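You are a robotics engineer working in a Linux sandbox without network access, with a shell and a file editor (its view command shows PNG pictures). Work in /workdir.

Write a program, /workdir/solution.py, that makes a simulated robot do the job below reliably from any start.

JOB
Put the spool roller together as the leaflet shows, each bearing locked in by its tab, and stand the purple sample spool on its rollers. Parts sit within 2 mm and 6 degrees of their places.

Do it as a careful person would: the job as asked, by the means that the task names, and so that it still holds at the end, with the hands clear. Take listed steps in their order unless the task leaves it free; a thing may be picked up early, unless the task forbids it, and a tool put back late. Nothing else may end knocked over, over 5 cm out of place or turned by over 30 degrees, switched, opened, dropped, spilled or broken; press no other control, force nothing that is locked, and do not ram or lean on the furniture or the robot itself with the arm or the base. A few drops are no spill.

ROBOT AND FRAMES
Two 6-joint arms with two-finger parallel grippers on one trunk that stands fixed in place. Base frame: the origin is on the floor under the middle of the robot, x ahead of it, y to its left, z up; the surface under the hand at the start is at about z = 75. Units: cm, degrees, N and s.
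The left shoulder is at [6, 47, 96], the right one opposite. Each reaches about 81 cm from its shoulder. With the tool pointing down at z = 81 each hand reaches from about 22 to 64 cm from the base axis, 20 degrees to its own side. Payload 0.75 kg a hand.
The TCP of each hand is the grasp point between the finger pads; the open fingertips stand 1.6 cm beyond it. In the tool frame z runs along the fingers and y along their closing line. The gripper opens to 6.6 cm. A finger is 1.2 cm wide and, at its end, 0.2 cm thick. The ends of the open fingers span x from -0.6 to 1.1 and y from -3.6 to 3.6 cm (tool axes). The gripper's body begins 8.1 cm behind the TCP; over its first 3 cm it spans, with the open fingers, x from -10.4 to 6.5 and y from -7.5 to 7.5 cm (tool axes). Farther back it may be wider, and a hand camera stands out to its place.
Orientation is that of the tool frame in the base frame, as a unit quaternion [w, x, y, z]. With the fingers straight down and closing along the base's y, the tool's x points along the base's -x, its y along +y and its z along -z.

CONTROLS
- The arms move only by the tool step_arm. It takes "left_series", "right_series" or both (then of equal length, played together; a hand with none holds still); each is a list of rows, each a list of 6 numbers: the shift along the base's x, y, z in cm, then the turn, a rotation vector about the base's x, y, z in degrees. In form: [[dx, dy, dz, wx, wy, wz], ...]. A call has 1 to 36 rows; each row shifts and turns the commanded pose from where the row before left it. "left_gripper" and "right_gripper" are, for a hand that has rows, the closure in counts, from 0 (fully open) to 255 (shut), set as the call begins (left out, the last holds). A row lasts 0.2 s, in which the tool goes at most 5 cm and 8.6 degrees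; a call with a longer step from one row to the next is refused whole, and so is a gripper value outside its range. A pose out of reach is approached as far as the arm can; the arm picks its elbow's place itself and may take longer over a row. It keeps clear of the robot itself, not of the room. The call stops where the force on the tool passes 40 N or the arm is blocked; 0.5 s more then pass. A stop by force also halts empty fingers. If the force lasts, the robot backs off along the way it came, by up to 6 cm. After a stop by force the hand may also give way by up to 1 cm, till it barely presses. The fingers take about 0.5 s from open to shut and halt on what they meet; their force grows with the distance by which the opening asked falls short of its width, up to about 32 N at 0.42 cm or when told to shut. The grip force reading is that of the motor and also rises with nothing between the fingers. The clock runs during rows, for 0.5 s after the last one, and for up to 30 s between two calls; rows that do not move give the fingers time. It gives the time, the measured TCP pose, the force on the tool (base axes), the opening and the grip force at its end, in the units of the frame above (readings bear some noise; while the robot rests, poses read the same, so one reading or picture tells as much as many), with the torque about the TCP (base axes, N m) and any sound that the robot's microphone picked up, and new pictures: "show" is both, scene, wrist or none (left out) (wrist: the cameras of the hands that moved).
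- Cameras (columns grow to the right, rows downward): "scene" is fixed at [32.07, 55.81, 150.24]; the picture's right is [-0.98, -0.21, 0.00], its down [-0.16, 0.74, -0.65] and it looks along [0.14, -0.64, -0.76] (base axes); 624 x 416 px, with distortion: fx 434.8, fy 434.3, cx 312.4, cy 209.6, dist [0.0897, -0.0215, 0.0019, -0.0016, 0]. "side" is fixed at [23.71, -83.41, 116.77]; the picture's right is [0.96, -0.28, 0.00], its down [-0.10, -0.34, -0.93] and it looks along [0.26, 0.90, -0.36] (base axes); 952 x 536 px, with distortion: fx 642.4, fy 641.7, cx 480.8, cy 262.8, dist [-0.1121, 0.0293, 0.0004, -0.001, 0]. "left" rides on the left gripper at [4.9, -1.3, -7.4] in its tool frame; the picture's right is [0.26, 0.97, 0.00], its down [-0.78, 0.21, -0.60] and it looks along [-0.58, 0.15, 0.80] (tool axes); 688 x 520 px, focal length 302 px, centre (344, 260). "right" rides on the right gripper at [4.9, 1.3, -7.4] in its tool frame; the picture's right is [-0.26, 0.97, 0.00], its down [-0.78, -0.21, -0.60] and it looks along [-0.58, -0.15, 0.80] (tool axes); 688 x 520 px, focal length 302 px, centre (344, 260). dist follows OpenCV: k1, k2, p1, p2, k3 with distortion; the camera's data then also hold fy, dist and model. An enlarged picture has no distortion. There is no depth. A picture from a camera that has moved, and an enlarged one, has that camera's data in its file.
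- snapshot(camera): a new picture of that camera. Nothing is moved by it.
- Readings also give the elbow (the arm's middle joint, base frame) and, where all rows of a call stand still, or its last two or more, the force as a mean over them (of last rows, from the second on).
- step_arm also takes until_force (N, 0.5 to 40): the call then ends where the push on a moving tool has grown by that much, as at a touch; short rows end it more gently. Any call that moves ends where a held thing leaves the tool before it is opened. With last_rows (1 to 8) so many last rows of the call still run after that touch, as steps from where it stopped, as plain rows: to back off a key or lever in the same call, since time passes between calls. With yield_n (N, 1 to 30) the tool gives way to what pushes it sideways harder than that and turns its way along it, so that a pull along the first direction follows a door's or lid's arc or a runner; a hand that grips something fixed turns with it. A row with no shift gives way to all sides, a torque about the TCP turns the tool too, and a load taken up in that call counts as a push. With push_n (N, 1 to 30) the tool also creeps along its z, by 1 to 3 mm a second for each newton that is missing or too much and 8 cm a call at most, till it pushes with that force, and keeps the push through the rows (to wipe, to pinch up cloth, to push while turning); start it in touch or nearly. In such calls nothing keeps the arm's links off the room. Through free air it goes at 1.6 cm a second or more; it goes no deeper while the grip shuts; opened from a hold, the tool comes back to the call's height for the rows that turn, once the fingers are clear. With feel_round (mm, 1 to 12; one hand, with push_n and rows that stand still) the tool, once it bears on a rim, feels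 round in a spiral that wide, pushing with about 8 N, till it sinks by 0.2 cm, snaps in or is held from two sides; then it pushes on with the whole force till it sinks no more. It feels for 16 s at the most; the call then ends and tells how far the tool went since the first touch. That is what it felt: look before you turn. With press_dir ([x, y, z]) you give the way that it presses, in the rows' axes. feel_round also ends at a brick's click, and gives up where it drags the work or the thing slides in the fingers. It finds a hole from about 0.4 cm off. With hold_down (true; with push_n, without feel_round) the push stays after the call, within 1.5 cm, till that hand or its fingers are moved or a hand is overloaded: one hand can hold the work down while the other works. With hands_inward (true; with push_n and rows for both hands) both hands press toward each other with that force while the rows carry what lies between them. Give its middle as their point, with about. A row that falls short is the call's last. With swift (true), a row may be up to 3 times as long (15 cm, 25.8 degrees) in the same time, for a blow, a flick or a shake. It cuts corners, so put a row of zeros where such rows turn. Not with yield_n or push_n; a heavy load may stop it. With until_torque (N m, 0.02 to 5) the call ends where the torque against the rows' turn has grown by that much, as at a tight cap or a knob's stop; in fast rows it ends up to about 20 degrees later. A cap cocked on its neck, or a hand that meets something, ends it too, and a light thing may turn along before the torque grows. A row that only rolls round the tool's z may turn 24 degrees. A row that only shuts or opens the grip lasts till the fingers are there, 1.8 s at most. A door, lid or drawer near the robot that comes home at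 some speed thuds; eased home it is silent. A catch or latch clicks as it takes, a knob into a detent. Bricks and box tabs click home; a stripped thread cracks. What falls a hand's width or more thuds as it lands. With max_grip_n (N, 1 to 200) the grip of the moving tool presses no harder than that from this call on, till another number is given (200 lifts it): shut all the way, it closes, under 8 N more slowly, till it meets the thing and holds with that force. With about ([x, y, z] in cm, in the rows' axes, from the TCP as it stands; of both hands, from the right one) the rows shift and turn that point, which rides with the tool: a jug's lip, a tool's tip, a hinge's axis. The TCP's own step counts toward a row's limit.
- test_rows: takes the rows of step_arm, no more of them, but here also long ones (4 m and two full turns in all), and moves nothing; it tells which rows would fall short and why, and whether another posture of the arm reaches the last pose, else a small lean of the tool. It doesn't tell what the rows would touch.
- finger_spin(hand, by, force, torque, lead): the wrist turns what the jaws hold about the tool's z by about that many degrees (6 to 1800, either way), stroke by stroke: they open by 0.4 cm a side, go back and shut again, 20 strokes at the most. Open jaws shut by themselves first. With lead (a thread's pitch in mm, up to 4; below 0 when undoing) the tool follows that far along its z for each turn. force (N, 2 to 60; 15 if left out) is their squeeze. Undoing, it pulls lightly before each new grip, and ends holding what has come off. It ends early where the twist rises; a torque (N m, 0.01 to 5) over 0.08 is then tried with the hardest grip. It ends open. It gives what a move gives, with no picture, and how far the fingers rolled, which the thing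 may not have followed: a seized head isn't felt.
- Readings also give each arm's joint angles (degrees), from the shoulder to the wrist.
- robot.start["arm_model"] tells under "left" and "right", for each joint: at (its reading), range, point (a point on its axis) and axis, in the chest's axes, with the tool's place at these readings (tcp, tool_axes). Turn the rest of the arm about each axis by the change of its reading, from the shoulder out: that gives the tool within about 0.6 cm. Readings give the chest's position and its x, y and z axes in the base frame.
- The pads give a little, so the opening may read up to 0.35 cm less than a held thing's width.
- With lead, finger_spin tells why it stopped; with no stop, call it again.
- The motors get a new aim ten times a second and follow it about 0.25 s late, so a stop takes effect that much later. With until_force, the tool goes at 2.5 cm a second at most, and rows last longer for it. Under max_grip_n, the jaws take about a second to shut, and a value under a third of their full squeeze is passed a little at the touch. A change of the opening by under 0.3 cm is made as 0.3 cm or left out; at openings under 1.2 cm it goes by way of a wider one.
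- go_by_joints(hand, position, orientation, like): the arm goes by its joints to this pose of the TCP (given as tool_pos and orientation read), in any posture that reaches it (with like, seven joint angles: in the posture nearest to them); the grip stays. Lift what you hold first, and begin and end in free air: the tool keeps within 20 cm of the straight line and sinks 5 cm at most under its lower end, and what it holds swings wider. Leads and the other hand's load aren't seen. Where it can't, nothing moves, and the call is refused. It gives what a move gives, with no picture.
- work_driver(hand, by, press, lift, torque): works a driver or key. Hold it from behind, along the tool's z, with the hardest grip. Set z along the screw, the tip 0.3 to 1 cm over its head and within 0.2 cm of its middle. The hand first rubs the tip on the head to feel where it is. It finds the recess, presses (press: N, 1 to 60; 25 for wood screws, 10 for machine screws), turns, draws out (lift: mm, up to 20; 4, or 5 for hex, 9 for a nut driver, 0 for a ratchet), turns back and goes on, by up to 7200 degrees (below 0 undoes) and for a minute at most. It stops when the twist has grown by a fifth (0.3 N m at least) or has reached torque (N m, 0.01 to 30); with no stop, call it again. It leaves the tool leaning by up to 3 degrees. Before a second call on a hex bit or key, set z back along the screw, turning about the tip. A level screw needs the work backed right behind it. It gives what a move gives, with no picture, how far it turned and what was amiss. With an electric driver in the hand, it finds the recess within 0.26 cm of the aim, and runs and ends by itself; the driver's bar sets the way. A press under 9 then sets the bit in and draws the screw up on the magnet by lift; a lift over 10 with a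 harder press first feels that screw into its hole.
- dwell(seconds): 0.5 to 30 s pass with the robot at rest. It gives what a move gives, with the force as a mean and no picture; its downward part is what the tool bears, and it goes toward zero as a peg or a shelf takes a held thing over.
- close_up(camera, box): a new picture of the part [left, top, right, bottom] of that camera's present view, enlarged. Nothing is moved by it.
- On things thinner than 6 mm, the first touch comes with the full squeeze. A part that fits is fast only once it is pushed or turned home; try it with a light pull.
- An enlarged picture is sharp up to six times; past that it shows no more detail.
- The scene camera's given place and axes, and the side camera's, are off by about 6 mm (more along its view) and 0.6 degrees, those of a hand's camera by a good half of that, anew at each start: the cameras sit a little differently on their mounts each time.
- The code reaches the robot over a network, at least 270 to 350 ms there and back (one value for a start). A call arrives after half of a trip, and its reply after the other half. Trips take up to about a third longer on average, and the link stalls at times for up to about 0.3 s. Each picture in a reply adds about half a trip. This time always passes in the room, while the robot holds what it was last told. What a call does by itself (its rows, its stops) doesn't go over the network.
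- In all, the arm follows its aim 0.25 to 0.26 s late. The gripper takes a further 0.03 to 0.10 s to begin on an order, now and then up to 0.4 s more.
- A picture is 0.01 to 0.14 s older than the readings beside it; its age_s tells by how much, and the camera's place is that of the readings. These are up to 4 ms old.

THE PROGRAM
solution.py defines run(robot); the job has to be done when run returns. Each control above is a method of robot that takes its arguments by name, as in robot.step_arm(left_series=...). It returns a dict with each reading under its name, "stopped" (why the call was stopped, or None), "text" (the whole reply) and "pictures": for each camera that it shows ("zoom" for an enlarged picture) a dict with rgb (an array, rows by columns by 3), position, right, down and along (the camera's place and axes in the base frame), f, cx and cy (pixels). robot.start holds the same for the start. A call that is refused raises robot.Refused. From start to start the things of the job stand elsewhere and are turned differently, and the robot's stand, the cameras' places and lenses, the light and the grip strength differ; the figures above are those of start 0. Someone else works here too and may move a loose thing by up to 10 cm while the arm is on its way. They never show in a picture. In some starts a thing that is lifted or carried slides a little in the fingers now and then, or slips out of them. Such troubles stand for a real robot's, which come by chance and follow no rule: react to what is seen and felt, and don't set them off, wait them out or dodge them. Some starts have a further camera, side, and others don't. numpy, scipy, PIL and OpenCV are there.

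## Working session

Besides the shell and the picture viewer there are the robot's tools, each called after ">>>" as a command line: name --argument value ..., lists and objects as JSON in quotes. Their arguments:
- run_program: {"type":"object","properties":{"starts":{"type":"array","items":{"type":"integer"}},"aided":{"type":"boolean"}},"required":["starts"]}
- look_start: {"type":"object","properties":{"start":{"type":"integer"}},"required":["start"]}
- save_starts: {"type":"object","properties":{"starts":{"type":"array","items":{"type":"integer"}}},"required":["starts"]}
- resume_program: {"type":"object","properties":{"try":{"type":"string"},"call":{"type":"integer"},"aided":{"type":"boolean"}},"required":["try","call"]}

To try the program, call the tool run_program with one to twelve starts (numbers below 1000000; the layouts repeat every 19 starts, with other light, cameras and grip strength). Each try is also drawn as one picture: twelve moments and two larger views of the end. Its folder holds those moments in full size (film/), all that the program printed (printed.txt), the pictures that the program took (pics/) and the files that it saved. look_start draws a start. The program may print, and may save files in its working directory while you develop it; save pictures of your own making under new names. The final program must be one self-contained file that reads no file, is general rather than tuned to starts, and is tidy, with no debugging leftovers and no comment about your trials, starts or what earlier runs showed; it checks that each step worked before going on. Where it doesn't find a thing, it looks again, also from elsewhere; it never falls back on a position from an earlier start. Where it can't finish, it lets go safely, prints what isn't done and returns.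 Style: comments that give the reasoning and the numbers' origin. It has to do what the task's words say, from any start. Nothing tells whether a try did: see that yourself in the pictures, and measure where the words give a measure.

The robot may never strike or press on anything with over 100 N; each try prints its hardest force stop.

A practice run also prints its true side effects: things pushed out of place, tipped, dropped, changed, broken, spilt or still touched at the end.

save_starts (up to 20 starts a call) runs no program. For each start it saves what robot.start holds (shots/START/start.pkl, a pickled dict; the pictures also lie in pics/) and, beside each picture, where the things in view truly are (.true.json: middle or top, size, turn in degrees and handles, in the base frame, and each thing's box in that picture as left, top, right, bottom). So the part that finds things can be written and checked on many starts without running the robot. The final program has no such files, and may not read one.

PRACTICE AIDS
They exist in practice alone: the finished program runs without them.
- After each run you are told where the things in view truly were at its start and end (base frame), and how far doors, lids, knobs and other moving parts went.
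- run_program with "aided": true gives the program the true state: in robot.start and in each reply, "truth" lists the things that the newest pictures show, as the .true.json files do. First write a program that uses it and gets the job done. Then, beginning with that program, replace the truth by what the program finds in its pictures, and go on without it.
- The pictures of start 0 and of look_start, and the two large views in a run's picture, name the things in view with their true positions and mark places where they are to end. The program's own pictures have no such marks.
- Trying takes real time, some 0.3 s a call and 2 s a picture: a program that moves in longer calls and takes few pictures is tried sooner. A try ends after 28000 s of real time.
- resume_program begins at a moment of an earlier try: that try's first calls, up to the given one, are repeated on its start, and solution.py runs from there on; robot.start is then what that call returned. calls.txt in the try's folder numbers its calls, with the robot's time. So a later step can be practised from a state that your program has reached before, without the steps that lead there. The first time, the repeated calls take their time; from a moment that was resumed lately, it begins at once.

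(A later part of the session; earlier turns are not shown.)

```bash
cd /workdir/dev; cat src/60_calib.py src/70_cell.py
```

```text
# -------------------------------------------------------------------------------------- Calibration

# How large each of Arm.errors is likely to be. The robot's description gives the totals: the hand is
# off by some millimetres and 2 to 6 degrees, and its camera by a good 3 mm and 0.3 degrees.
ERROR_SIGMAS = np.array([1.5, 1, 1, 2.5, 2.5, 2, 0.6, 0.6, 1.0, 0.4, 0.4, 0.4, 0.25, 0.25, 0.3, 0.4, 0.4, 0.4])


def swing(axes, points, place):
    """The nudges, as columns, that a degree about each of these axes gives to a thing at place."""
    return np.vstack([np.cross(axes, place - points).T * RAD, np.transpose(axes)])


class Calibration:
    """Finds both arms' errors from many views of things that stand still (least squares)."""

    def __init__(self, arms):
        self.arms = arms
        self.marks, self.views = [], []

    def add_mark(self, T):
        """Note a thing whose height and tilt are known, as it rests on a floor; gives its number."""
        # Its pose as now reckoned, and as first seen.
        self.marks.append([T, T])
        return len(self.marks) - 1

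    def add_view(self, arm, mark, camera, T, info, slack):
        """Note a fit, good to the covariance slack at best; mark None stands for the arm's own fingers."""
        back = np.kron(np.eye(2), camera[:3, :3])
        self.views.append((arm, arm.q.copy(), mark, inv(camera) @ T, back.T @ blurred(info, slack) @ back))

    def solve(self):
        """Bring errors and marks into line with all views; gives each view's misfit, in deviations."""
        # A mark may be anywhere on its floor, but hardly above it or tilted.
        sigmas = np.r_[ERROR_SIGMAS, ERROR_SIGMAS, [9, 9, 0.03, 0.4, 0.4, 20] * len(self.marks)]
        for _ in range(4):
            off = np.concatenate([arm.errors for arm in self.arms] + [apart(*mark) for mark in self.marks])
            A, b, misfits = np.diag(sigmas ** -2.0), -off / sigmas ** 2, []
            for arm, q, mark, seen, info in self.views:
                tool, axes, points = arm.links(q + arm.errors[:6])
                tool = arm.foot @ tool
                camera = tool @ arm.mount
                # J: how each unknown moves the thing as seen, against where it belongs.
                T, J = camera @ seen, np.zeros((6, len(sigmas)))
                mine = J[:, 18 * self.arms.index(arm):]
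                mine[:3, 12:15] = tool[:3, :3]
                mine[:, 15:18] = swing(tool[:3, :3].T, camera[:3, 3], T[:3, 3])
                if mark is not None:
                    mine[:, :6] = swing(axes, points, T[:3, 3])
                    mine[:3, 6:9] = np.eye(3)
                    mine[:, 9:12] = swing(np.eye(3), arm.shoulder, T[:3, 3])
                    J[:, 36 + 6 * mark:42 + 6 * mark] = -np.eye(6)
                miss = apart(T, tool if mark is None else self.marks[mark][0])
                turn = np.kron(np.eye(2), camera[:3, :3])
                weight = turn @ info @ turn.T
                misfits.append(math.sqrt(max(0, miss @ weight @ miss) / 6))
                # A view that is off by much more than two deviations is a wrong fit, and counts less.
                weight = weight / (1 + (misfits[-1] / 2) ** 2)
                A += J.T @ weight @ J
                b -= J.T @ weight @ miss
            step = np.linalg.solve(A, b)
            for i, arm in enumerate(self.arms):
                arm.set_errors(arm.errors + step[18 * i:18 * i + 18])
            for mark, move in zip(self.marks, step[36:].reshape(-1, 6)):
                mark[0] = nudge(mark[0], move)
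        return np.array(misfits)


# ------------------------------------------------------------------------------ Looking and finding

class Failed(Exception):
    """A step did not work."""


class Bench:
    """Both arms and what is known of the things on the bench: moving, looking and finding."""

    def __init__(self, robot):
        self.robot = robot
        self.arms = self.left, self.right = Arm(robot, 'left'), Arm(robot, 'right')
        self.things, self.trays, self.walls = [], [], [(TRUNK, np.eye(4))]

    def all(self, kind):
        return [thing for thing in self.things if thing.kind is kind]

    def other(self, arm):
        return self.right if arm is self.left else self.left

    def bodies(self, *without):
        """All obstacles as (shape, pose), but for these things and those in the hands."""
        skip = [*without] + [arm.held for arm in self.arms]
        fixtures = [(shape, tray @ T) for tray, members in zip(self.trays, FIXTURES) for shape, T in members]
        return [(t.shape, t.T) for t in self.things if t not in skip] + fixtures + self.walls

    def floor(self, point, kind):
        """The height of what lies under such a part at a point: the base, a tray, or else the bench."""
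        if kind is not BASE and any(np.abs(carry(inv(base.T), point)[:2]).max() < 6.5 for base in self.all(BASE)):
            return TABLE + BASE_TOP
        inside = [np.abs(carry(inv(tray), point)[:2] - (0, TRAY_Y)) < (10, 16.5) for tray in self.trays]
        return TRAY_FLOOR if not self.trays or np.all(inside, axis=1).any() else TABLE

    def front(self):
        """The trays' near edge; the bench ends 2 cm before it."""
        return min([tray[0, 3] for tray in self.trays] or [23]) - 10.2

    def travel(self, arm, goal, alone=True):
        """Go up, across by the joints and down to goal, no higher than clearance needs; an empty hand opens."""
        other = self.other(arm)
        # Hands that are 45 cm apart can't meet with their bodies or forearms.
        if alone and norm(other.tool[:2, 3] - goal[:2, 3]) < 45:
            self.park(other)
        start, others = arm.tool, self.bodies() + other.body(other.tool, other.gap)
        gap, ways = arm.gap if arm.held else OPEN, []
        for height in min(start[2, 3], goal[2, 3]) + np.array([0, 2, 4, 7, 10, 14, 19, 25]):
            high_start, high_goal = (shifted(T, UP * max(0, height - T[2, 3])) for T in (start, goal))
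            a, b = arm.joints_for(high_start), arm.joints_for(high_goal)
            n = math.ceil(max(np.abs(b - a).max() / 8, norm(high_goal[:3, 3] - high_start[:3, 3]) / 2, 1))
            path = arm.line(high_start) if high_start[2, 3] > start[2, 3] else []
            path += [a + (b - a) * (i + 1) / n for i in range(n)]
            path += arm.line(goal, high_goal) if high_goal[2, 3] > goal[2, 3] else []
            short = 0.0
            for T in map(arm.tool_at, path):
                # The arm trails its aim by a good centimetre at speed; near the ends it is slow.
                wanted = min(1.5, 0.3 * norm(T[:3, 3] - start[:3, 3]), 0.3 * norm(T[:3, 3] - goal[:3, 3]))
                short += wanted - clearance(arm.body(T, gap), others, wanted) if wanted > 0.1 else 0
            ways.append((short, path))
            if short < 0.01:
                break
        path = min(ways, key=lambda way: way[0])[1]
        # A row may be 5 cm long; a load goes more gently.
        arm.follow(path, 3.0 if arm.held else 4.0, rest=3, gap=None if arm.held else OPEN)

    def park(self, arm):
        """Take a hand to its own side, high over the bench and clear of all that the other one does."""
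        goal = pose(DOWN, (27, 36 * arm.side, 103))
        if norm(arm.tool[:3, 3] - goal[:3, 3]) > 3:
            self.travel(arm, goal, alone=False)

    def view(self, arm, target, way, distance):
        """Bring the camera to about that way and distance from target; gives False if the arm can't."""
        # The target is to show 6 cm beyond the TCP, where the fingers hide nothing.
        eye = arm.mount[:3, 3]
        line = unit(np.array([PAD_X, 0, 6.0]) - eye)
        poses = []
        for yaw, pitch, roll in itertools.product(range(-180, 180, 20), range(-30, 51, 10), (-25, 0, 25)):
            R = rot((0, 0, yaw)) @ rot((0, -pitch, 0)) @ rot((roll, 0, 0)) @ DOWN
            T = pose(R, target - R @ (eye + line * distance))
            off = angle(-R @ line, way)
            if off < 35 and T[2, 3] > TABLE + 10:
                poses.append((off + 0.1 * abs(roll) + 0.04 * np.abs(arm.joints_for(T) - arm.q).max(), T))
        others = self.bodies()
        for _, T in sorted(poses, key=lambda p: p[0]):
            if arm.room(T) > 2 and clearance(arm.body(T, OPEN), others, 3) >= 3:
                self.travel(arm, T)
                return True
        return False

    def blockers(self, arm, picture, *without):
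        """What may hide a thing from this arm's camera."""
        other = self.other(arm)
        return picture.fingers + self.bodies(*without) + other.body(other.tool, other.gap)

    def rested(self, kind, picture, fit, others):
        """A pose seen, made exact by the floor that the part rests on, unless it leans on something."""
        T, info, share = fit
        middle = carry(T, kind.shape.centre)
        resting = kind.settled(T, self.floor(middle, kind))
        fused, misfit = fuse(resting, spread([2, 2, 0.07, 1, 1, 20]), T, info)
        if misfit < 4:
            return fused
        # Distance is what a picture tells worst: try the pose on the floor that lies on the same sight line.
        low = carry(resting, kind.shape.centre)
        resting = shifted(resting, picture.on_level(picture.project(middle), low[2]) - low)
        fitted, _, fitting = picture.fit(kind.shape, resting, spread([0.3, 0.3, 0.003, 0.1, 0.1, 5]), others, 6, kind)
        as_good = (fitting > share - 0.08 and picture.shows(kind, fitted, fitting, others, 0.35)
                   and not kind.overlaps(fitted, others))
        return fitted if as_good or middle[2] < low[2] - 0.5 else T

    def look(self, arm, thing, reach, picture=None):
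        """Find a loose thing again within reach of where it was, from where the arm is."""
        kind = thing.kind
        picture = picture or arm.picture(thing.centre, kind.shape.radius + 0.3 + reach)
        others = self.blockers(arm, picture, thing)
        guesses = [about(thing.centre, (0, 0, yaw)) @ T for yaw in (0, -10, 10)
                   for T in (thing.T, kind.settled(thing.T, self.floor(thing.centre, kind)))]
        T, _, share = fit = picture.match(kind, guesses, reach, others)
        if not picture.shows(kind, T, share, others, 0.35):
            return False
        thing.T = self.rested(kind, picture, fit, others)
        return True

    def look_round(self, arm, thing):
        """Find a thing again, and its tray and neighbours, which the fingers have to pass."""
        picture = arm.picture(thing.centre, thing.shape.radius + 4)
        for i, (tray, members) in enumerate(zip(self.trays, FIXTURES)):
            # The trays are loose, and slip by up to 4 mm when a frame is drawn out of its holder.
            if norm(carry(tray, (0, TRAY_Y, 0)) - thing.centre) < 15:
                holders = joined(TAB, [member for member in members if member[0] is not TRAY])
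                others = picture.fingers + [(t.shape, t.T) for t in self.things]
                T, info, share = picture.match(holders, [tray], 0.8, others, 1)
                if share > 0.6:
                    self.trays[i] = level(fuse(tray, spread([0.4, 0.4, 0.05, 0.3, 0.3, 1]), T, info)[0], TRAY_FLOOR)
        for near in self.things:
            gap = norm(near.centre - thing.centre) - thing.shape.radius - near.shape.radius
            if near is not thing and near.seat is None and gap < 2:
                self.look(arm, near, 0.8, picture)
        return self.look(arm, thing, 1.2)

    def vantage(self, arm, T, shape, U, enough, *without):
        """T, or a pose beside it, from which the camera sees enough of a shape at U past fingers and load."""
        other, gap, seen = self.other(arm), arm.gap if arm.held else OPEN, []
        others = self.bodies() + other.body(other.tool, other.gap)
        for by in [(0, 0, 0)] + [(*p, r / 3) for r in (3, 6, 9) for p in polygon(0, r, 8)]:
            V = shifted(T, by)
            if not seen or (arm.room(V) > 0 and clearance(arm.body(V, gap), others, 0.7) >= 0.7):
                hiding = arm.fingers(V, gap) + arm.load(V) + self.bodies(*without)
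                seen.append((View(V @ arm.mount).in_view(shape, U, hiding), V))
                if seen[-1][0] > enough:
                    break
        return max(seen, key=lambda s: s[0])[1]

    def recognise(self, arm, kind, poses, reach):
        """Take an enlarged picture of a likely place, and note the part if it is there."""
        picture = arm.picture(carry(poses[0], kind.shape.centre), kind.shape.radius + reach)
        others = self.blockers(arm, picture)
        T, _, share = fit = picture.match(kind, poses, reach, others)
        if kind is BASE and share > 0.6:
            # Only the square hole tells the base's two ends apart.
            quarters = [T @ pose((0, 0, turn)) for turn in (0, 90, 180, 270)]
            T, _, share = fit = picture.best_fit(kind, quarters, [LOOSE], others)
        if not picture.shows(kind, T, share, others, 0.55 if kind is BEARING else 0.65):
            return None
        # The floor of the room can pass for a seal or a frame, but its colour does not end at the outline.
        spill = picture.spill(kind, T, others)
        if (kind is BEARING and spill > 0.28) or (kind is FRAME and spill > 0.2 and share < 0.85):
            return None
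        T = self.rested(kind, picture, fit, others) if self.trays else T
        # A part that lines up with a known one of its kind is that one, seen again.
        beyond = 2 * carry(T, kind.inside) - picture.camera[:3, 3]
        if (picture.hidden(beyond, [(t.shape, t.T) for t in self.all(kind)]).mean() > 0.35
                or kind.overlaps(T, [(t.shape, t.T) for t in self.things])):
            return None
        self.things.append(Thing(kind, T))
        return self.things[-1]

    def scan(self, arm, target, kinds, radius=13):
        """Look for the missing parts of these kinds in a picture round target."""
        picture = arm.picture(target, radius)
        hands = self.blockers(arm, picture, *self.things)
        # The trays are found by the frames, which stand upright in their holders till they are taken.
        rests = None if self.trays else 1
        for kind in self.missing(kinds):
            for pixel in picture.candidates(kind):
                floor = self.floor(picture.on_level(pixel, TABLE + BASE_TOP + kind.height / 2), kind)
                middle = picture.on_level(pixel, floor + kind.height / 2)
                # The floor of the room, in front of the bench, is reddish too.
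                if (not self.missing([kind]) or middle[0] < self.front() - 2 or norm((middle - target)[:2]) > radius
                        or picture.hidden(middle[None], [(t.shape, t.T) for t in self.things] + hands)[0]):
                    continue
                others = self.blockers(arm, picture)
                poses = kind.poses((*middle[:2], floor), 12, rests)
                T, _, share = picture.match(kind, poses, 0.6 * kind.shape.radius + 0.4, others)
                # A hint is enough here, as the enlarged picture decides.
                if (share > 0.55 and picture.in_view(kind.shape, T, others) > 0.3
                        and picture.coloured(kind, T, others) > (0.1 if kind.painted else 0.45)):
                    poses = kind.poses((*carry(T, kind.shape.centre)[:2], floor), 12, rests)
                    self.recognise(arm, kind, [T] + poses, 0.3 * kind.shape.radius + 0.5)

    def missing(self, kinds=PARTS):
        """Those of the kinds of which fewer parts are known than the leaflet lists."""
        return [kind for kind in kinds if len(self.all(kind)) < PARTS[kind]]

    def hunt(self, kinds, targets, radius=13, distance=30, rounds=4):
        """Look at these places, from a new side in each round, till no part of these kinds is missing."""
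        for turn, target in itertools.product(range(rounds), targets):
            if not self.missing(kinds):
                break
            for arm in sorted(self.arms, key=lambda arm: (bool(arm.held), norm(target - arm.shoulder))):
                if self.view(arm, target, arm.sight(target, (-45, 135, 10, 80)[turn], 25), distance):
                    self.scan(arm, target, kinds, radius)
                    break
        return not self.missing(kinds)

    def find_again(self, thing):
        """Hunt for a thing that is not where it was: there first, then in wider and wider rings."""
        self.things.remove(thing)
        middle, known = np.r_[thing.centre[:2], TABLE + 1], list(self.things)
        # A picture covers 13 cm round its target, and someone may have moved the thing by 10.
        for radius, count in ((0, 1), (9, 4), (20, 8)):
            targets = [np.maximum(middle + np.r_[p, 0], (self.front() + 4, -99, 0)) for p in polygon(0, radius, count)]
            if self.hunt([thing.kind], targets, rounds=2):
                found = min((t for t in self.things if t not in known), key=lambda t: norm(t.centre - middle))
                thing.T = found.T
                self.things[self.things.index(found)] = thing
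                return
        raise Failed(f'a {thing.kind.name} is not to be found')

    def calibrate(self):
        """Find the two frames, and from many views of them what each arm's readings are off by."""
        # Together these wide views cover all of the bench that the hands reach.
        places = ((42, 14), (42, -18), (50, 0), (34, 0), (42, 28), (42, -32))
        if not self.hunt([FRAME], [np.array([x, y, TABLE + 3.0]) for x, y in places], radius=22, distance=40):
            raise Failed('the two side frames are not to be found')
        frames = sorted(self.all(FRAME), key=lambda frame: -frame.centre[1])
        calibration, marks = Calibration(self.arms), {}
        # Views are (turn, tilt, distance). Eight with the hand turned and tilted in all ways fix an
        # arm's errors; two of the other arm's frame then put both arms into the same world.
        own = ((0, 30, 24), (50, 20, 19), (100, 40, 26), (75, 5, 22),
               (30, 50, 24), (-20, 10, 30), (-70, 25, 22), (-120, 10, 20))
        across = ((0, 35, 36), (-30, 40, 40))
        for arm, frame, views in ((self.left, frames[0], own), (self.right, frames[1], own),
                                  (self.right, frames[0], across), (self.left, frames[1], across)):
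            good = 0
            for turn, tilt, distance in views * 2:
                if good == len(views):
                    break
                if not self.view(arm, frame.centre, arm.sight(frame.centre, -turn, tilt), distance):
                    continue
                # Till two views are in, the hand's error of up to 6 degrees puts the frame 3 cm off.
                reach = 3.5 if good < 2 else 1.2
                picture = arm.picture(frame.centre, 5.3 + reach)
                turned = [about(frame.centre, (0, 0, yaw)) @ frame.T for yaw in (-10, -5, 0, 5, 10)]
                T, _, share = picture.match(FRAME, turned, reach, picture.fingers, 3)
                T, info, share = picture.fit(FRAME.shape, T, spread([1, 1, 1, 4, 4, 4]),
                                             picture.fingers + [(FRAME_HOLDER, T)], 5)
                if share < SURE:
                    before = frame.centre
                    self.find_again(frame)
                    # A frame that someone has moved is a new mark.
                    if norm(frame.centre - before) > (4 if good < 2 else 1):
                        marks.pop(frame, None)
                    continue
                if frame not in marks:
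                    marks[frame] = calibration.add_mark(FRAME.settled(T, TRAY_FLOOR))
                calibration.add_view(arm, marks[frame], picture.camera, T, info, spread([0.015] * 3 + [0.08] * 3))
                calibration.solve()
                for thing, mark in marks.items():
                    thing.T = calibration.marks[mark][0]
                good += 1
                if views is own and good in (6, 8):
                    self.view_fingers(arm, calibration, 3.0 if good == 6 else OPEN)
            if good < len(views) // 2:
                raise Failed(f'the {arm.name} camera has too few good views of a frame')
        self.trays = [level(frame.T, TRAY_FLOOR) for frame in frames]
        self.walls.append((CLUTTER, pose(at=(max(tray[0, 3] for tray in self.trays), 0, 0))))

    def view_fingers(self, arm, calibration, gap):
        """The fingertips in the picture tell where the camera sits on the hand."""
        if gap < OPEN:
            arm.grip(gap)
        picture = arm.picture(carry(arm.tool, (0.3, 0, 0.6)), max(2.4, 0.375 * gap + 1))
        T, info, share = picture.fit(fingertips_shape(arm.gap), arm.tool, spread([0.15] * 3 + [0.4] * 3), reach=12)
        if share > 0.8:
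            # So small a shape tells its place well, but hardly its turn.
            calibration.add_view(arm, None, picture.camera, T, info, spread([0.01, 0.01, 0.03, 0.4, 0.4, 0.4]))
            calibration.solve()

    def survey(self):
        """Find all parts that are missing: on the trays, and the base between them."""
        between = (self.trays[0][:3, 3] + self.trays[1][:3, 3]) / 2
        # Two pictures cover a tray. Only what is still missing then is sought from other sides, and farther off.
        for tray in self.trays[::-1]:
            self.hunt(PARTS, [carry(tray, (0, y, 1)) for y in (21, 9)], rounds=1)
        self.hunt([BASE], [between + (x, y, 1) for x, y in ((6, 0), (14, 0), (6, 7), (6, -7))], 18, 34)
        targets = [carry(tray, (0, y, 1)) for tray in self.trays[::-1] for y in (10, 22)]
        if not self.hunt(PARTS, targets):
            self.hunt(PARTS, [t + (x, 0, 0) for t in [between] + targets for x in (-9, 9)], rounds=2)
        if self.missing():
            raise Failed('not to be found: ' + ', '.join(kind.name for kind in self.missing()))
```

```bash
cd /workdir/dev; cat src/80_plan.py src/85_hands.py
```

```text
# --------------------------------------------------------------------------- Choosing arm and grasp
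# Choices are ranked by a cost (see Grasp); the weights only trade one comfort against another.

# From this far behind its grasp a part shows whole between the open fingers.
HOVER = 7.0
# The cost of what can't be done; it grows on from there by how far it is off.
BARRED = 100.0
# The base is dragged by this much at a time, and then sought again.
DRAG = 5.0


def strain(arm, T):
    """How awkward a tool pose is: by its lean, the camera's slant and the room that the joints have left."""
    lean = angle(T[:3, 2], -UP)
    # The hand has to rise by 4 cm from there, and beyond a lean of 62 degrees its body meets the bench.
    room = min(arm.room(T), arm.room(shifted(T, 4 * UP)), 4 * (62 - lean)) if lean < 67 else -99
    if room < 0:
        return BARRED * (1 - room / 8)
    slant = angle(T[:3, :3] @ ((PAD_X, 0, 2) - arm.mount[:3, 3]), -UP)
    # Other things being equal, each arm keeps to its own side.
    return (lean / 30) ** 2 + max(0, slant - 50) / 15 + 0.3 * max(0, 10 - room) - 0.02 * arm.side * T[1, 3] + 1


def crowding(arm, T, gap, others):
    """A cost for how near the hand comes to other things at T, and where it hovers behind that."""
    cost, back = 0.0, back_off(T, HOVER)
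    # The fingertips are steered to a millimetre and may brush a thing; the bulk is known less exactly.
    for bodies, least, wanted in ((arm.fingers(T, gap), 0.04, 0.35), (arm.bulk(T), 0.3, 1.3),
                                  (arm.fingers(back, OPEN) + arm.bulk(back), 0.3, 1.0)):
        room = clearance(bodies, others, wanted)
        if room < least:
            return BARRED * (1 + (least - room) / (least + 0.12))
        cost += 3 * ((wanted - room) / (wanted - least)) ** 2
    return cost


def best_stance(arm, kind, poses, grasp, others, limit=BARRED):
    """The cheapest way under limit to have a grasp on a part at one of the poses: (cost, index, turn)."""
    # Only hands that point down to within 63 degrees are worth a look.
    found = [(strain(arm, T @ turn @ grasp.pose), i, turn) for i, T in enumerate(poses) for turn in TURNS[kind]
             if T[2, :3] @ turn[:3, :3] @ grasp.pose[:3, 2] < -0.45]
    best = (limit, None, None)
    for cost, i, turn in sorted(found, key=lambda f: f[0]):
        if cost >= best[0]:
            break
        cost += crowding(arm, poses[i] @ turn @ grasp.pose, grasp.gap, others)
        if cost < best[0]:
            best = (cost, i, turn)
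    return best


Plan = collections.namedtuple('Plan', 'cost arm thing grasp')


def takes(bench, things, arms=None):
    """All ways to take one of the things, the cheapest first."""
    found = []
    for thing, arm in itertools.product(things, arms or bench.arms):
        others = bench.bodies(thing)
        for grasp in GRASPS[thing.kind]:
            cost, _, turn = best_stance(arm, thing.kind, [thing.T], grasp, others)
            if turn is not None:
                T = thing.T @ turn @ grasp.pose
                # What has been tried on this thing before, and so did not serve, comes last.
                cost += 3 * sum(norm(apart(T, tried)[3:]) < 10 for tried in thing.tried)
                cost += grasp.cost + 0.003 * np.abs(arm.joints_for(T) - arm.q).max()
                found.append(Plan(cost, arm, thing, grasp._replace(pose=turn @ grasp.pose)))
    return sorted(found, key=lambda take: take.cost)


def best_plan(bench, options, goals):
    """The cheapest of these ways to take a thing with which it can be put at one of the goals, or None."""
    best, limit = None, BARRED
    for take in options:
        if take.cost >= limit:
            break
        others = bench.bodies(take.thing)
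        cost, i, _ = best_stance(take.arm, take.thing.kind, goals, take.grasp, others, limit - take.cost)
        if i is not None:
            limit = take.cost + cost
            best = take._replace(cost=limit)
    return best


def free_spots(bench, thing):
    """Poses in which the thing could lie clear of all else: on the trays, or on the bench between them."""
    middle = (bench.trays[0][:3, 3] + bench.trays[1][:3, 3]) / 2
    # On a tray, two strips run between the rows of holders.
    places = [carry(tray, (x, y, 0)) for y in (3.1, 15) for x in (0, -3, 3, -6, 6) for tray in bench.trays[::-1]]
    places += [np.r_[middle[:2] + (x, y), TABLE] for x in (-2, -5, 2, 6, 10) for y in (-8.8, 8.8, 0, -3, 3)]
    others, front = bench.bodies(thing), bench.front()
    # A tab would topple off its blade or its head.
    rests = 1 if thing.kind is TAB else None
    # It is tested lifted off its floor, which would else count as an obstacle.
    return [T for place in places for T in thing.kind.poses(place, 30, rests)
            if carry(T, thing.shape.skin)[:, 0].min() > front
            and clearance([(thing.shape, shifted(T, 0.45 * UP))], others, 0.4) >= 0.4]


def relay_plan(bench, things, goals):
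    """Where no grasp suits both ends: a way to put a thing down so that one does, as (plan, spot)."""
    found = []
    for thing in things:
        options, now = takes(bench, [thing])[:12], thing.T
        for spot in free_spots(bench, thing) if options else []:
            first = best_plan(bench, options, [spot])
            thing.T = spot
            second = first and best_plan(bench, takes(bench, [thing]), goals)
            thing.T = now
            if second:
                found.append((first._replace(cost=first.cost + second.cost), spot))
            # The world doesn't wait, so the best of a few has to do.
            if len(found) >= 5:
                break
        if found:
            return min(found, key=lambda f: f[0].cost)
    return None, None


def hook_plan(bench, base, goal):
    """How to drag the base a step toward the goal, as (arm, tool pose with the tips in a slot, way)."""
    others, found = bench.bodies(base), []
    straight = unit((goal[:3, 3] - base.T[:3, 3]) * (1, 1, 0))
    ways = [rot(turn * UP) @ straight for turn in (0, 20, -20, 40, -40, 60, -60, 80, -80)]
    # The straightest of the ways on which the base passes the trays.
    way = max(ways, key=lambda way: min(clearance([(base.shape, shifted(base.T, step * way + 0.8 * UP))], others, 0.5)
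                                        for step in (DRAG / 2, DRAG)))
    for arm, x, y in itertools.product(bench.arms, (-4.4, -2.2, 0, 2.2, 4.4), (-SLOT_Y, SLOT_Y)):
        point = carry(base.T, (x, y, BASE_TOP - 0.2))
        # Hooked beside or behind its middle, the base would swing round.
        swinging = 2 * angle((point - base.T[:3, 3]) * (1, 1, 0), way) / 45
        for turn, lean, m in itertools.product((-25, 0, 25), (20, 35, 48, 56), (1, -1)):
            ahead = -arm.sight(point, turn, lean)
            T = grasp_pose(point, m * unit(np.cross(UP, ahead)), ahead, 0)
            found.append((swinging + strain(arm, T) + strain(arm, shifted(T, DRAG * way)), arm, T))
    for cost, arm, T in sorted(found, key=lambda f: f[0]):
        if cost < BARRED and all(crowding(arm, shifted(T, step * way), 0, others) < 4 for step in (0, DRAG)):
            return arm, T, way
    raise Failed('the base is out of reach')


# -------------------------------------------------------------------------------------- The leaflet

# In a frame's axes (see frame_shape): the middle of a bearing on its cradle and in its pocket,
# the outer face of the rails, and the foot of a tab between them.
CRADLE_Y, BEARING_Y, RAILS_Y, TAB_Y, TAB_Z = 1.45, 0.2, 1.19, 0.75, 2.8


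class Place:
    """Where a part belongs, in the base's axes; its anchors are the places of the parts that hold it."""

    def __init__(self, kind, T, anchors):
        self.kind, self.T, self.anchors = kind, T, anchors
        # The part that has been put here, and whether a picture has still to show that it sits right.
        self.thing, self.unchecked = None, False

    @property
    def out(self):
        """How far out from the middle of its frame a bearing sits."""
        return CRADLE_Y + (inv(self.T) @ self.thing.seat)[1, 3]

    @property
    def home(self):
        """Whether the part is all the way in; a bearing that is 0.6 mm short still lets the tab pass."""
        return self.kind is not BEARING or self.out < BEARING_Y + 0.06


def leaflet(base):
    """The places of all parts, in the leaflet's order and in the groups that are built together."""
    frames = [Place(FRAME, flip @ pose(at=(0, SLOT_Y, SLOT_FLOOR)), [base]) for flip in FLIPS]
    rollers = [Place(ROLLER, pose(at=(x, 0, SLOT_FLOOR + SEAT_Z)), frames) for x in (-SEAT_X, SEAT_X)]
    # The two bearings of a roller are set on their cradles, and then pushed in together.
    bearings = [[Place(BEARING, frame.T @ pose(at=(m * x, CRADLE_Y, SEAT_Z)), [frame])
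                 for frame, m in zip(frames, (1, -1))] for x in (-SEAT_X, SEAT_X)]
    tabs = [Place(TAB, frame.T @ pose(at=(x, TAB_Y, TAB_Z)), [frame]) for frame in frames for x in (-SEAT_X, SEAT_X)]
    guide = Place(GUIDE, pose(at=(HOLE_X, 0, SLOT_FLOOR)), [base])
    # The spool's rims touch both rollers' bodies; its axis is then 7.37 cm from theirs, as measured.
    spool = Place(SPOOL, pose(at=(0, 0, SLOT_FLOOR + SEAT_Z + math.sqrt(7.37 ** 2 - SEAT_X ** 2))), frames + rollers)
    return [frames, rollers, *bearings, tabs, [guide], [spool]]


# ----------------------------------------------------------------------------------------- Handling

class Hands(Bench):
    """Taking a part, carrying it and letting it go."""

    def loose(self, kind):
        return [thing for thing in self.all(kind) if thing.seat is None]

    def fetch(self, kind, goals):
        """Take a loose part of this kind so that it can be put at one of the goals; gives the arm."""
        for arm in self.arms:
            # An empty hand needs under 0.3 degrees; more means that the robot's aim has strayed from ours.
            if np.abs(arm.sag).max() > 0.45:
                arm.take_aim()
                arm.sag = np.zeros(6)
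        # A round may go to a drag, a relay, or a part that is no longer where it was.
        for _ in range(6):
            if not self.loose(kind):
                self.survey()
            things = self.loose(kind)
            # One that lies where a part is to go would be in the way of the others.
            things = [thing for thing in things if any(norm(thing.centre - carry(T, kind.shape.centre))
                                                       < 2 * kind.shape.radius for T in goals)] or things
            plan, spot = best_plan(self, takes(self, things), goals), None
            if plan is None:
                plan, spot = relay_plan(self, things, goals)
            if plan is None and kind is BASE:
                self.drag(things[0], goals[0])
                continue
            if plan is None:
                self.find_again(things[0])
                raise Failed(f'no grasp suits the {kind.name}')
            plan = self.approach(plan, goals if spot is None else [spot])
            if plan:
                self.take(plan)
                if spot is None:
                    return plan.arm
                self.put_down(plan.arm, [spot])
        raise Failed(f'the {kind.name} does not come to lie handily')

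    def drag(self, base, goal):
        """Draw a base that no grasp reaches toward the goal, with the shut fingertips hooked into a slot."""
        arm, T, way = hook_plan(self, base, goal)
        self.travel(arm, back_off(T, HOVER))
        arm.move(shifted(T, 1.5 * UP), gap=0, rest=3)
        arm.glide(T)
        # The base slides at 3 N; as much again from above keeps the tips from riding out of the slot.
        play({arm: arm.pressing(shifted(T, DRAG * way), 3 * (way - UP), 15)})
        arm.press(np.zeros(3))
        arm.move(shifted(arm.tool, 4 * UP), speed=1)
        base.T = shifted(base.T, DRAG * way)
        self.find_again(base)

    def approach(self, plan, goals):
        """Hover over the thing and look; gives the plan that suits what is seen there, or None."""
        arm, thing = plan.arm, plan.thing
        for _ in range(3):
            hover = back_off(thing.T @ plan.grasp.pose, HOVER)
            self.travel(arm, self.vantage(arm, hover, thing.shape, thing.T, 0.75, thing))
            if not self.look_round(arm, thing):
                before = thing.centre
                self.find_again(thing)
                if norm(thing.centre - before) > 0.6:
                    return None
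            plan = best_plan(self, takes(self, [thing], [arm]), goals)
            # What is seen holds best for the posture that it was seen from, so a much turned hand looks anew.
            if plan is None or norm(apart(thing.T @ plan.grasp.pose, arm.tool)[3:]) < 25:
                break
        return plan

    def take(self, plan):
        """Go in along the fingers, check that the part is still there, grip it and lift it clear."""
        _, arm, thing, grasp = plan
        T = thing.T @ grasp.pose
        thing.tried.append(T)
        if norm(arm.tool[:3, 3] - back_off(T, HOVER)[:3, 3]) > 2:
            self.travel(arm, back_off(T, HOVER))
        arm.grip(grasp.gap)
        arm.move(back_off(T, 2.2), speed=1.5)
        picture = arm.picture(thing.centre, thing.shape.radius + 0.8)
        others = self.blockers(arm, picture, thing)
        if (picture.coloured(thing.kind, thing.T, others, 1.0) < (0.1 if thing.kind.painted else 0.35)
                and picture.fit(thing.shape, thing.T, spread([0.1] * 3 + [1] * 3), others, 5)[2] < 0.8):
            raise Failed(f'the {thing.kind.name} is no longer there')
        for back in (1.0, 0):
            arm.move(back_off(T, back), speed=0.5, rest=1)
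            arm.settle(back_off(T, back))
        # Three times the joints' scatter means that a finger stands on something.
        if norm(carry(arm.tool, PAD) - carry(T, PAD)) > 0.35:
            raise Failed(f'the fingers do not get round the {thing.kind.name}')
        arm.grip(0)
        # The pads give by 0.8 mm on these hard parts; a wrong pair of faces is off by 3 mm or more.
        if abs(arm.gap + 0.08 - grasp.width) > 0.25:
            arm.grip(grasp.gap)
            raise Failed(f'the fingers shut to the wrong width for the {thing.kind.name}')
        # The pads centre and square the part; what is off along them stays.
        x, _, z, _, turn, _ = apart(inv(T) @ arm.tool, np.eye(4))
        arm.take_up(thing, grasp, inv(grasp.pose @ pose((0, turn, 0), (x, 0, z))))
        arm.move(shifted(arm.tool, 2.5 * UP), speed=0.6, learn=0.6)

    def see_hold(self, arm):
        """Measure how the part sits in the fingers; gives False if it has slid."""
        kind, shape = arm.held.kind, arm.held.shape
        picture = arm.picture(carry(arm.tool @ arm.hold, shape.centre), shape.radius + 0.8)
        T0, pads = arm.tool @ arm.hold, arm.tool @ pose(at=PAD)
        others = arm.fingers() + self.bodies()
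        # A part can shift along the pads and turn about their closing line, and hardly else. The camera
        # looks along a tab and can't tell its turn or distance; those are known from when it was taken.
        turning = np.array([2, 6, 2]) * (0.02 if kind is TAB else 1)

        def fit_from(turns, shifts):
            starts = [pads @ pose((0, turn, 0), (x, 0, z)) @ inv(pads) @ T0 for turn in turns for x, z in shifts]
            covs = [spread([give, 0.04, give, *turning], T0, pads) for give in (0.06, 0.2)]
            return picture.best_fit(kind, starts, covs, others)

        fit = fit_from([0], [(0, 0)] + [(-0.15, 0), (0.15, 0)] * (kind is TAB))
        # Between the fingers a part is in their shade, so fewer of its edges show than on a tray.
        if kind is not TAB and not picture.shows(kind, fit[0], fit[2] + 0.04, others, 0):
            slid = fit_from((0, -9, 9, -18, 18, -30, 30), ((0, 0), (-0.4, 0), (0.4, 0), (0, 0.5)))
            if picture.merit(kind, slid, others) > picture.merit(kind, fit, others) + 0.1:
                fit = slid
        T, info, share = fit
        least = 0.45 if kind is TAB or (kind is BEARING and picture.steely(T, others)) else 0.6
        if share < least or picture.coloured(kind, T, others, 1.0) < 0.3 * (not kind.painted):
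            raise Failed(f'the {kind.name} does not show between the fingers')
        if kind is TAB:
            sight = np.r_[unit(pads[:3, 3] - picture.camera[:3, 3]), 0, 0, 0]
            info = blurred(info, np.outer(sight, sight) + spread([0.03] * 6))
        # A part that slides goes down; for a tab that is felt later, on top of the frame.
        sinking = spread([0, 0, 0 if kind is TAB else 0.2, 0, 0, 0])
        fused, misfit = fuse(T0, spread([0.08, 0.04, 0.08, *turning * (1, 0.5, 1)], T0, pads) + sinking, T, info)
        arm.hold = inv(arm.tool) @ (fused if misfit < 4 or kind is TAB else T)
        # More than this calls for another pose of the hand.
        step = apart(arm.tool @ arm.hold, T0)
        return norm(step[:3]) < 0.5 and norm(step[3:]) < 8

    def bring(self, arm, goals, height):
        """Carry the held part to that height over the handiest of the goals; gives its index."""
        for _ in range(3):
            # With the part already in the hand, a stance that is barred by a hair is still worth a try.
            grasp = arm.grasp._replace(pose=inv(arm.hold))
            _, i, turn = best_stance(arm, arm.held.kind, goals, grasp, self.bodies(), 1.4 * BARRED)
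            if i is None:
                raise Failed(f'the {arm.held.kind.name} sits badly in the fingers')
            arm.hold = arm.hold @ inv(turn)
            self.travel(arm, shifted(goals[i], height * UP) @ inv(arm.hold))
            if self.see_hold(arm):
                return i
        raise Failed(f'the {arm.held.kind.name} keeps sliding')

    def let_go(self, arm):
        """Ease off, open as far as there is room, and draw back: the hand strays by up to 4 mm as it starts."""
        thing = arm.held
        arm.unload()
        # A bearing is hardly pressed on, and a slip of the hand could pull it off its cradle.
        if thing.kind is not BEARING:
            arm.press(np.zeros(3))
        T, others = arm.tool, self.bodies()
        gaps = [arm.grasp.gap + more for more in (0, 0.6, 1.2) if arm.grasp.gap + more <= OPEN]
        arm.grip(max(gaps, key=lambda gap: 0.1 * gap + min(0.3, clearance(arm.fingers(T, gap), others))))
        arm.put_off()
        if thing.kind is BEARING:
            # Straight up, so that a finger that brushes it does not draw it off its cradle.
            arm.move(shifted(T, 2 * UP), speed=0.5, rest=0)
        arm.move(back_off(T, HOVER), speed=1.2)
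        arm.grip(OPEN)

    def lower(self, arm, T):
        """Set the held part down, with the tool at T; it aims 2.5 mm lower, so that the part surely rests."""
        thing = arm.held
        arm.move(shifted(T, 0.7 * UP), speed=1)
        arm.settle(shifted(T, 0.7 * UP))
        arm.glide(shifted(T, -0.25 * UP))
        self.let_go(arm)
        if not self.look(arm, thing, 1.2):
            self.find_again(thing)

    def put_down(self, arm, spots):
        """Put the held part at the handiest of these poses."""
        self.lower(arm, spots[self.bring(arm, spots, 2.5)] @ inv(arm.hold))

    def put_aside(self, arm):
        """Lay the held part at a free spot: in a way in which it rests, or else just as it hangs."""
        spots = free_spots(self, arm.held)
        try:
            return self.put_down(arm, spots)
        except Failed:
            if not arm.held:
                raise
        others = self.bodies()
        turns = [arm.tool[:3, :3]] + [rot(yaw * UP) @ DOWN for yaw in range(0, 360, 45)]
        for spot, R in itertools.product(spots, turns):
            low = min(carry(U, shape.skin)[:, 2].min() for shape, U in arm.fingers(pose(R)) + arm.load(pose(R)))
            middle, floor = carry(spot, arm.held.shape.centre), carry(spot, arm.held.shape.skin)[:, 2].min()
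            T = pose(R, np.r_[(middle - carry(pose(R) @ arm.hold, arm.held.shape.centre))[:2], floor - low])
            if arm.room(T) > 0 and clearance(arm.body(shifted(T, 0.5 * UP), arm.grasp.gap), others, 0.4) >= 0.4:
                self.travel(arm, shifted(T, 2.5 * UP))
                return self.lower(arm, T)
        raise Failed(f'there is no room to lay the {arm.held.kind.name} down')
```

```bash
cd /workdir/dev; sed -n 1,300p src/90_job.py
```

```text
# ------------------------------------------------------------------------------------------ The job

# From the shapes: how high over its seat a part first meets the rim of what it goes into.
RIMS = {FRAME: 0.9, ROLLER: 2.9, BEARING: 0.5, TAB: 2.2, GUIDE: 0.9, SPOOL: 0.44}
# Offsets to try at a rim, round a hole or across a slot. The rims' chamfers catch a part from 1.5 mm off,
# and the errors of the part in the hand and of its place add up to 3 mm at worst.
ROUND = [(0, 0)] * 2 + [*polygon(0, 0.1, 4), (0, 0), *polygon(0, 0.18, 6), (0, 0), *polygon(0, 0.28, 8)]
ACROSS = [(0, y) for y in (0, 0.14, -0.14, 0, 0.28, -0.28, 0.14, -0.14, 0.4, -0.4)]
# Pushing fingers lean by 48 degrees: their tips then pass over the cradle, and the hand clears the bench.
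PUSH_WAY = rot((-48, 0, 0)) @ -UP
# The two tool poses, in a bearing's axes, that lay the tips' edge level across its face.
PUSHES = [grasp_pose(np.array([0, 0.45, -0.11]), m * np.cross(X, PUSH_WAY), PUSH_WAY, 0) for m in (1, -1)]
# A bearing is short for its width: pushed at its middle it tips over, and then binds like a drawer.
# So it is pushed low, and in rounds, as it comes free when the push lets up: (height, righting, force).
PUSH_ROUNDS = ((-0.3, 3, 1), (-0.45, 3, 2), (0, 0, 2), (-0.3, 0, 4))
# This far out and up, a pushing hand's camera has the whole bearing in view.
STAND_BY = (4.5, 2.8)


class Pusher:
    """One hand's shut fingertips before a bearing.

    Places are in the axes of the housing, and tell where the bearing's middle would be if it touched the tips.
    """

    def __init__(self, arm, place, base):
        self.arm, self.axis = arm, base @ place.T @ pose(at=-CRADLE_Y * Y)
        self.stance = min(PUSHES, key=lambda P: strain(arm, self.axis @ P))
        self.out, self.trim, self.spot = place.out, np.zeros(3), np.zeros(3)
        self.proud = -(inv(place.T) @ place.thing.seat)[:3, 1] * (1, 0, 1)

    def choose_spot(self, height, righting):
        """Push at that height, and toward where a canted bearing stands proud; cradle and rails set the limits."""
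        self.spot = np.clip(height * UP + righting * self.proud, (-0.2, 0, -0.45), (0.2, 0, 0.5))

    def tool(self, out, up=0.0):
        return self.axis @ pose(at=self.spot + self.trim + (0, out, up)) @ self.stance

    @property
    def tip(self):
        return (inv(self.axis) @ self.arm.tool @ inv(self.stance))[:3, 3]


def push(pushers, step, force):
    """Move both tips in by step, and press with force besides; gives their mean distance from the frames' middles."""
    play({p.arm: p.arm.pressing(p.tool(p.tip[1] - step), -force * p.axis[:3, 1]) for p in pushers})
    for p in pushers:
        # A tip that strays from its spot is steered back by about half of that.
        p.trim -= (p.tip - p.spot) * (0.6, 0, 0.5)
    return np.mean([p.tip[1] for p in pushers])


class Job(Hands):
    """Building the spool roller."""

    def __init__(self, robot):
        super().__init__(robot)
        self.foot = Place(BASE, np.eye(4), [])
        self.groups = leaflet(self.foot)
        self.places = [self.foot, *itertools.chain(*self.groups)]

    @property
    def base(self):
        return self.foot.thing

    def built(self):
        return [thing for thing in self.things if thing.seat is not None]

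    def set_base(self, T):
        """Note where the base is, and with it all that is built on it."""
        for thing in self.built():
            thing.T = T @ thing.seat

    def place_base(self):
        """Stand the base between the trays with its slots pointing ahead, so that each arm has one frame's side."""
        if self.missing([BASE]):
            self.survey()
        base, = self.all(BASE)
        (x, y), (u, v) = (tray[:2, 3] for tray in self.trays)
        # Near the robot, where leaning hands still reach it from both sides, but clear of the bench's edge.
        middle = (max(min(x, u) - 3.4, 34), (y + v) / 2 - np.clip((y + v) / 2, -1.5, 1.5), TABLE)
        # Farther out, the guide's hole has to be at the near end to be in reach.
        goals = [pose((0, 0, turn), middle) for turn in ((0, 180) if middle[0] < 42 else (0,))]

        def handy():
            steps = [apart(goal, base.T) for goal in goals]
            return any(norm(step[:3]) < 3 and abs(step[5]) < 15 for step in steps)

        if self.holder() and self.holder().held is not base and not handy():
            self.put_aside(self.holder())
        if any(arm.held is base for arm in self.arms) or not handy():
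            self.put_down(self.holder() or self.fetch(BASE, goals), goals)
        if not handy():
            raise Failed('the base does not stand where both arms can work at it')
        self.foot.thing, base.seat = base, np.eye(4)

    def holder(self):
        """The arm that holds a part, if any; never do both."""
        return next((arm for arm in self.arms if arm.held), None)

    def facing(self, thing):
        """The arm on a built-in part's side of the base, which can look into the housings there."""
        return self.left if thing.centre[1] > self.base.centre[1] else self.right

    def see_assembly(self, arm, anchors, reach=1.2, turns=(0, -4, 4)):
        """Find what is built so far, and then the anchors alone; gives whether both show."""
        # A part that may sit wrongly would draw the fit away.
        built = [place.thing for place in self.places if place.thing and not place.unchecked]
        whole = joined(FRAME if len(built) > 1 else BASE, [(t.shape, t.seat) for t in built])
        part = joined(anchors[0].kind, [(place.thing.shape, place.thing.seat) for place in anchors])
        picture = arm.picture(carry(self.base.T, part.shape.centre), part.shape.radius + reach)
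        guesses = [about(self.base.centre, (0, 0, turn)) @ level(self.base.T, TABLE) for turn in turns]
        T, _, share = picture.match(whole, guesses, reach, self.blockers(arm, picture, *built), 2)
        if share < 0.6:
            return False
        self.set_base(T)
        # The base lies flat, but a frame sways in its slot.
        start, sway = (level(T, T[2, 3]), 0.2) if part.name == 'base' else (T, 2)
        T, info, share = picture.best_fit(part, [start], [spread([0.2, 0.2, 0.2, sway, sway, 2])],
                                          self.blockers(arm, picture, *(place.thing for place in anchors)))
        if share < 0.6:
            return False
        self.set_base(fuse(level(T, TABLE), spread([1, 1, 0.08, 1, 1, 5]), T, info)[0])
        return True

    def locate(self, arm, anchors):
        """See the assembly from where the arm is, or from beside that if the load is in the way."""
        here, things = arm.tool, [place.thing for place in anchors]
        T = self.vantage(arm, here, Group([(t.shape, t.seat) for t in things]), self.base.T, 0.4, *things)
        if norm(T[:3, 3] - here[:3, 3]) > 1:
            self.travel(arm, T, alone=False)
        if self.see_assembly(arm, anchors):
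            return
        # Someone may have moved it by 10 cm, so it is sought from high up. Its two ends look
        # too much alike from there, so the one that has turned less is taken for the same.
        for turn, arm in itertools.product((10, 170, 80, -70), sorted(self.arms, key=lambda arm: bool(arm.held))):
            if self.view(arm, self.base.centre, arm.sight(self.base.centre, turn, 20), 36):
                if self.see_assembly(arm, [self.foot], 12, sorted(range(-88, 89, 8), key=abs)):
                    if len(self.built()) == 1:
                        # While nothing stands on it, it can be put back.
                        self.base.seat, self.foot.thing = None, None
                    raise Failed('the base did not show where it had been')
        raise Failed('the base is not to be found')

    def tool_for(self, arm, place, *by, motion=np.eye(4)):
        """The tool's pose that has the held part so far from its place, in the place's axes, after a motion."""
        return self.base.T @ place.T @ pose(at=by) @ motion @ inv(arm.hold)

    def offset(self, arm, place, motion=np.eye(4)):
        """How far the held part is from its place, in the place's axes: the converse of tool_for."""
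        return (inv(self.base.T @ place.T) @ arm.tool @ arm.hold @ inv(motion))[:3, 3]

    def line_up(self, arm, place):
        """See where the place is now, and hover over it."""
        self.locate(arm, place.anchors)
        T = self.tool_for(arm, place, 0, 0, RIMS[place.kind] + 2)
        if norm(T[:3, 3] - arm.tool[:3, 3]) > 1:
            self.travel(arm, T)

    def aim_anew(self, arm, place):
        """Lift the part, and measure it and its place once more."""
        arm.move(self.tool_for(arm, place, 0, 0, RIMS[place.kind] + 2), speed=1)
        if not self.see_hold(arm):
            raise Failed(f'the {place.kind.name} has slid')
        self.line_up(arm, place)

    def lean_on(self, arm, place, T, force):
        """Go to the tool pose T, and push on from there with a force in the place's axes."""
        play({arm: arm.pressing(T, (self.base.T @ place.T)[:3, :3] @ force, 5)})

    def peck(self, arm, place, offsets, motion=np.eye(4)):
        """Lower the part on its place, at one offset after the other, till it sinks past the rim."""
        rim, trim, doubt = RIMS[place.kind], np.zeros(2), 0
        for offset in offsets:
            if doubt >= 4:
                self.aim_anew(arm, place)
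                doubt = 0
            # The joints scatter by as much as the offsets differ; trim takes out what the hand misses by.
            for _ in range(3):
                x, y = offset - trim
                arm.move(self.tool_for(arm, place, x, y, rim + 0.8, motion=motion), speed=1, rest=1)
                arm.glide(self.tool_for(arm, place, x, y, rim + 0.15, motion=motion))
                miss = self.offset(arm, place, motion)[:2] - offset
                if norm(miss) > 0.6:
                    raise Failed(f'the {place.kind.name} is held off its place')
                trim += 0.6 * miss
                if norm(miss) < 0.15:
                    break
            arm.glide(self.tool_for(arm, place, x, y, rim - 0.55, motion=motion))
            # On the rim the part stays up, in the opening it follows: half of the way tells them apart.
            if self.offset(arm, place, motion)[2] > rim - 0.28:
                # On one end of a frame, more than this would turn it in the fingers.
                arm.press(-(3.5 if place.kind is FRAME else 5) * UP)
            sunk = rim - self.offset(arm, place, motion)[2]
            if sunk > 0.28:
                return
            # A part that has sunk only a little may have moved in the fingers.
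            doubt += 4 if sunk > 0.15 else 1
        raise Failed(f'the {place.kind.name} does not go in')

    def straight_in(self, arm, place):
        """Put the guide into its hole, or the spool between the rollers' flanges."""
        self.peck(arm, place, ROUND)
        self.seat(arm, place)

    def centre_in(self, arm, place):
        """Stand the spool on the rollers, midway between their flanges: it has nearly 3 mm of play to each side."""
        self.straight_in(arm, place)
        x, y, z = self.offset(arm, place)
        # Lifted by a third of the flanges' height, it is laid against one pair and then the other.
        stops = []
        for side in (1, -1):
            self.lean_on(arm, place, self.tool_for(arm, place, x, y + 0.5 * side, z + 0.15), 0.5 * side * Y)
            stops.append(self.offset(arm, place)[1])
        y = middle = np.mean(stops)
        for _ in range(4):
            arm.glide(self.tool_for(arm, place, x, y, z + 0.15))
            arm.glide(self.tool_for(arm, place, x, y, z - 0.1))
            miss = self.offset(arm, place)[1] - middle
            if abs(miss) < 0.06:
                break
            y -= 0.6 * miss
        if self.offset(arm, place)[2] > z + 0.2:
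            raise Failed('the spool stands on a flange')

    def end_in(self, arm, place):
        """Put a frame in: one end dips into the slot and is laid against the slot's end; then the other follows.

        That leaves only the way across the slot to be found by trying.
        """
        def motion(side, x, tilt):
            """The first end so far beyond its place, and the other one raised."""
            return pose(at=x * side * X) @ about((5.2 * side, 0, 0), (0, tilt * side, 0))

        def tool(side, y, x, tilt):
            return self.tool_for(arm, place, 0, y, RIMS[FRAME] - 0.55, motion=motion(side, x, tilt))

        # Tilted by 5 degrees, the second end stays 9 mm higher and so over the rim.
        side = min((1, -1), key=lambda side: strain(arm, tool(side, 0, -0.5, 5)))
        self.peck(arm, place, ACROSS, motion(side, -0.5, 5))
        y = self.offset(arm, place)[1]
        # 1 N holds it to the slot's end, and is too little to push the base along.
        for x, tilt, down in ((-0.1, 5, 0), (0.1, 4, 0), (0.1, 1.5, 0.5), (0.05, 0, 1.5)):
            self.lean_on(arm, place, tool(side, y, x, tilt), (side, 0, -down))
        self.seat(arm, place)

    def tilt_in(self, arm, place):
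        """Put a roller in: one flange goes first and is laid against its frame, which leaves room for the other.

        The flanges have 1.7 mm of play between the frames; tilted by 12 degrees, the second is still over the top.
        """
        def tool(side, up, tilt, y):
            """The first flange so high over its seat, and so far toward the middle."""
            return self.tool_for(arm, place, 0, y * side, up, motion=about((0, -3 * side, 0), (tilt * side, 0, 0)))

        side = min((1, -1), key=lambda side: strain(arm, tool(side, 2.1, 12, 0)))
        arm.move(tool(side, 3.3, 12, 0.15))
        arm.settle(tool(side, 3.3, 12, 0.15), carry(arm.hold, (0, -3 * side, -1.3)))
        for step in ((2.1, 12, 0.15), (2.05, 12, -0.2), (1.9, 0, -0.15), (1.0, 0, -0.05)):
            arm.glide(tool(side, *step))
        # A flange that stands on a frame keeps the roller 2.9 cm up.
        if self.offset(arm, place)[2] > 2.3:
            raise Failed('the roller does not go in')
        self.seat(arm, place)

    def cradle(self, arm, place):
        """Set the bearing on its cradle, as far in as the rails let the fingers.

        It goes in just above the cradle and then straight down: dragged, it would turn in the fingers.
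        """
        tips = np.vstack([finger_sections(side)[0] for side in (-1, 1)])
        inmost = CRADLE_Y + carry(inv(arm.hold), tips)[:, 1].min()
        # The tips keep 1.3 mm off the rails; more than 1 mm out, the bearing would topple off the cradle's end.
        wanted = np.array([0, np.clip(RAILS_Y + 0.13 - inmost, 0.02, 0.1)])
        arm.move(self.tool_for(arm, place, 0, 0.6, 2.2), rest=1)
        arm.move(self.tool_for(arm, place, 0, 0.5, 0.8), speed=0.8)
        x, y = wanted
        # Each try corrects half of the last one's miss, and is a little easier to satisfy.
        for slack in (0.07, 0.09, 0.11, 0.13, 0.15):
            arm.glide(self.tool_for(arm, place, x, y, 0.45))
            arm.settle(self.tool_for(arm, place, x, y, 0.45))
            self.lean_on(arm, place, self.tool_for(arm, place, x, y, 0), -0.5 * UP)
            *miss, z = self.offset(arm, place) - (*wanted, 0)
            if z > 0.1:
                self.lean_on(arm, place, self.tool_for(arm, place, x, y, 0), -1.2 * UP)
                *miss, z = self.offset(arm, place) - (*wanted, 0)
            if abs(miss[0]) < 0.3 and -0.2 < miss[1] < slack and z < 2 * slack:
                return
            x, y = np.clip((x, y) - 0.5 * np.array(miss), wanted - 0.2, wanted + 0.2)
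        raise Failed('the bearing does not lie in its cradle')

    def corner_in(self, arm, place):
        """Put a tab in: one corner dips in first and finds the frame's face and its post; then the other follows.

        The channel is only 0.5 mm wider and 0.6 mm thicker than the blade, less than the joints scatter.
        """
        def tool(side, x, y, dip, tilt, swing=0.0):
            """The first corner so far toward its post, out and under the rim; the other one raised and swung out."""
            turn = np.array([0, tilt, -swing]) * side
            return self.tool_for(arm, place, x * side, y, RIMS[TAB] - dip, motion=about((1.5 * side, 0, 0), turn))
```

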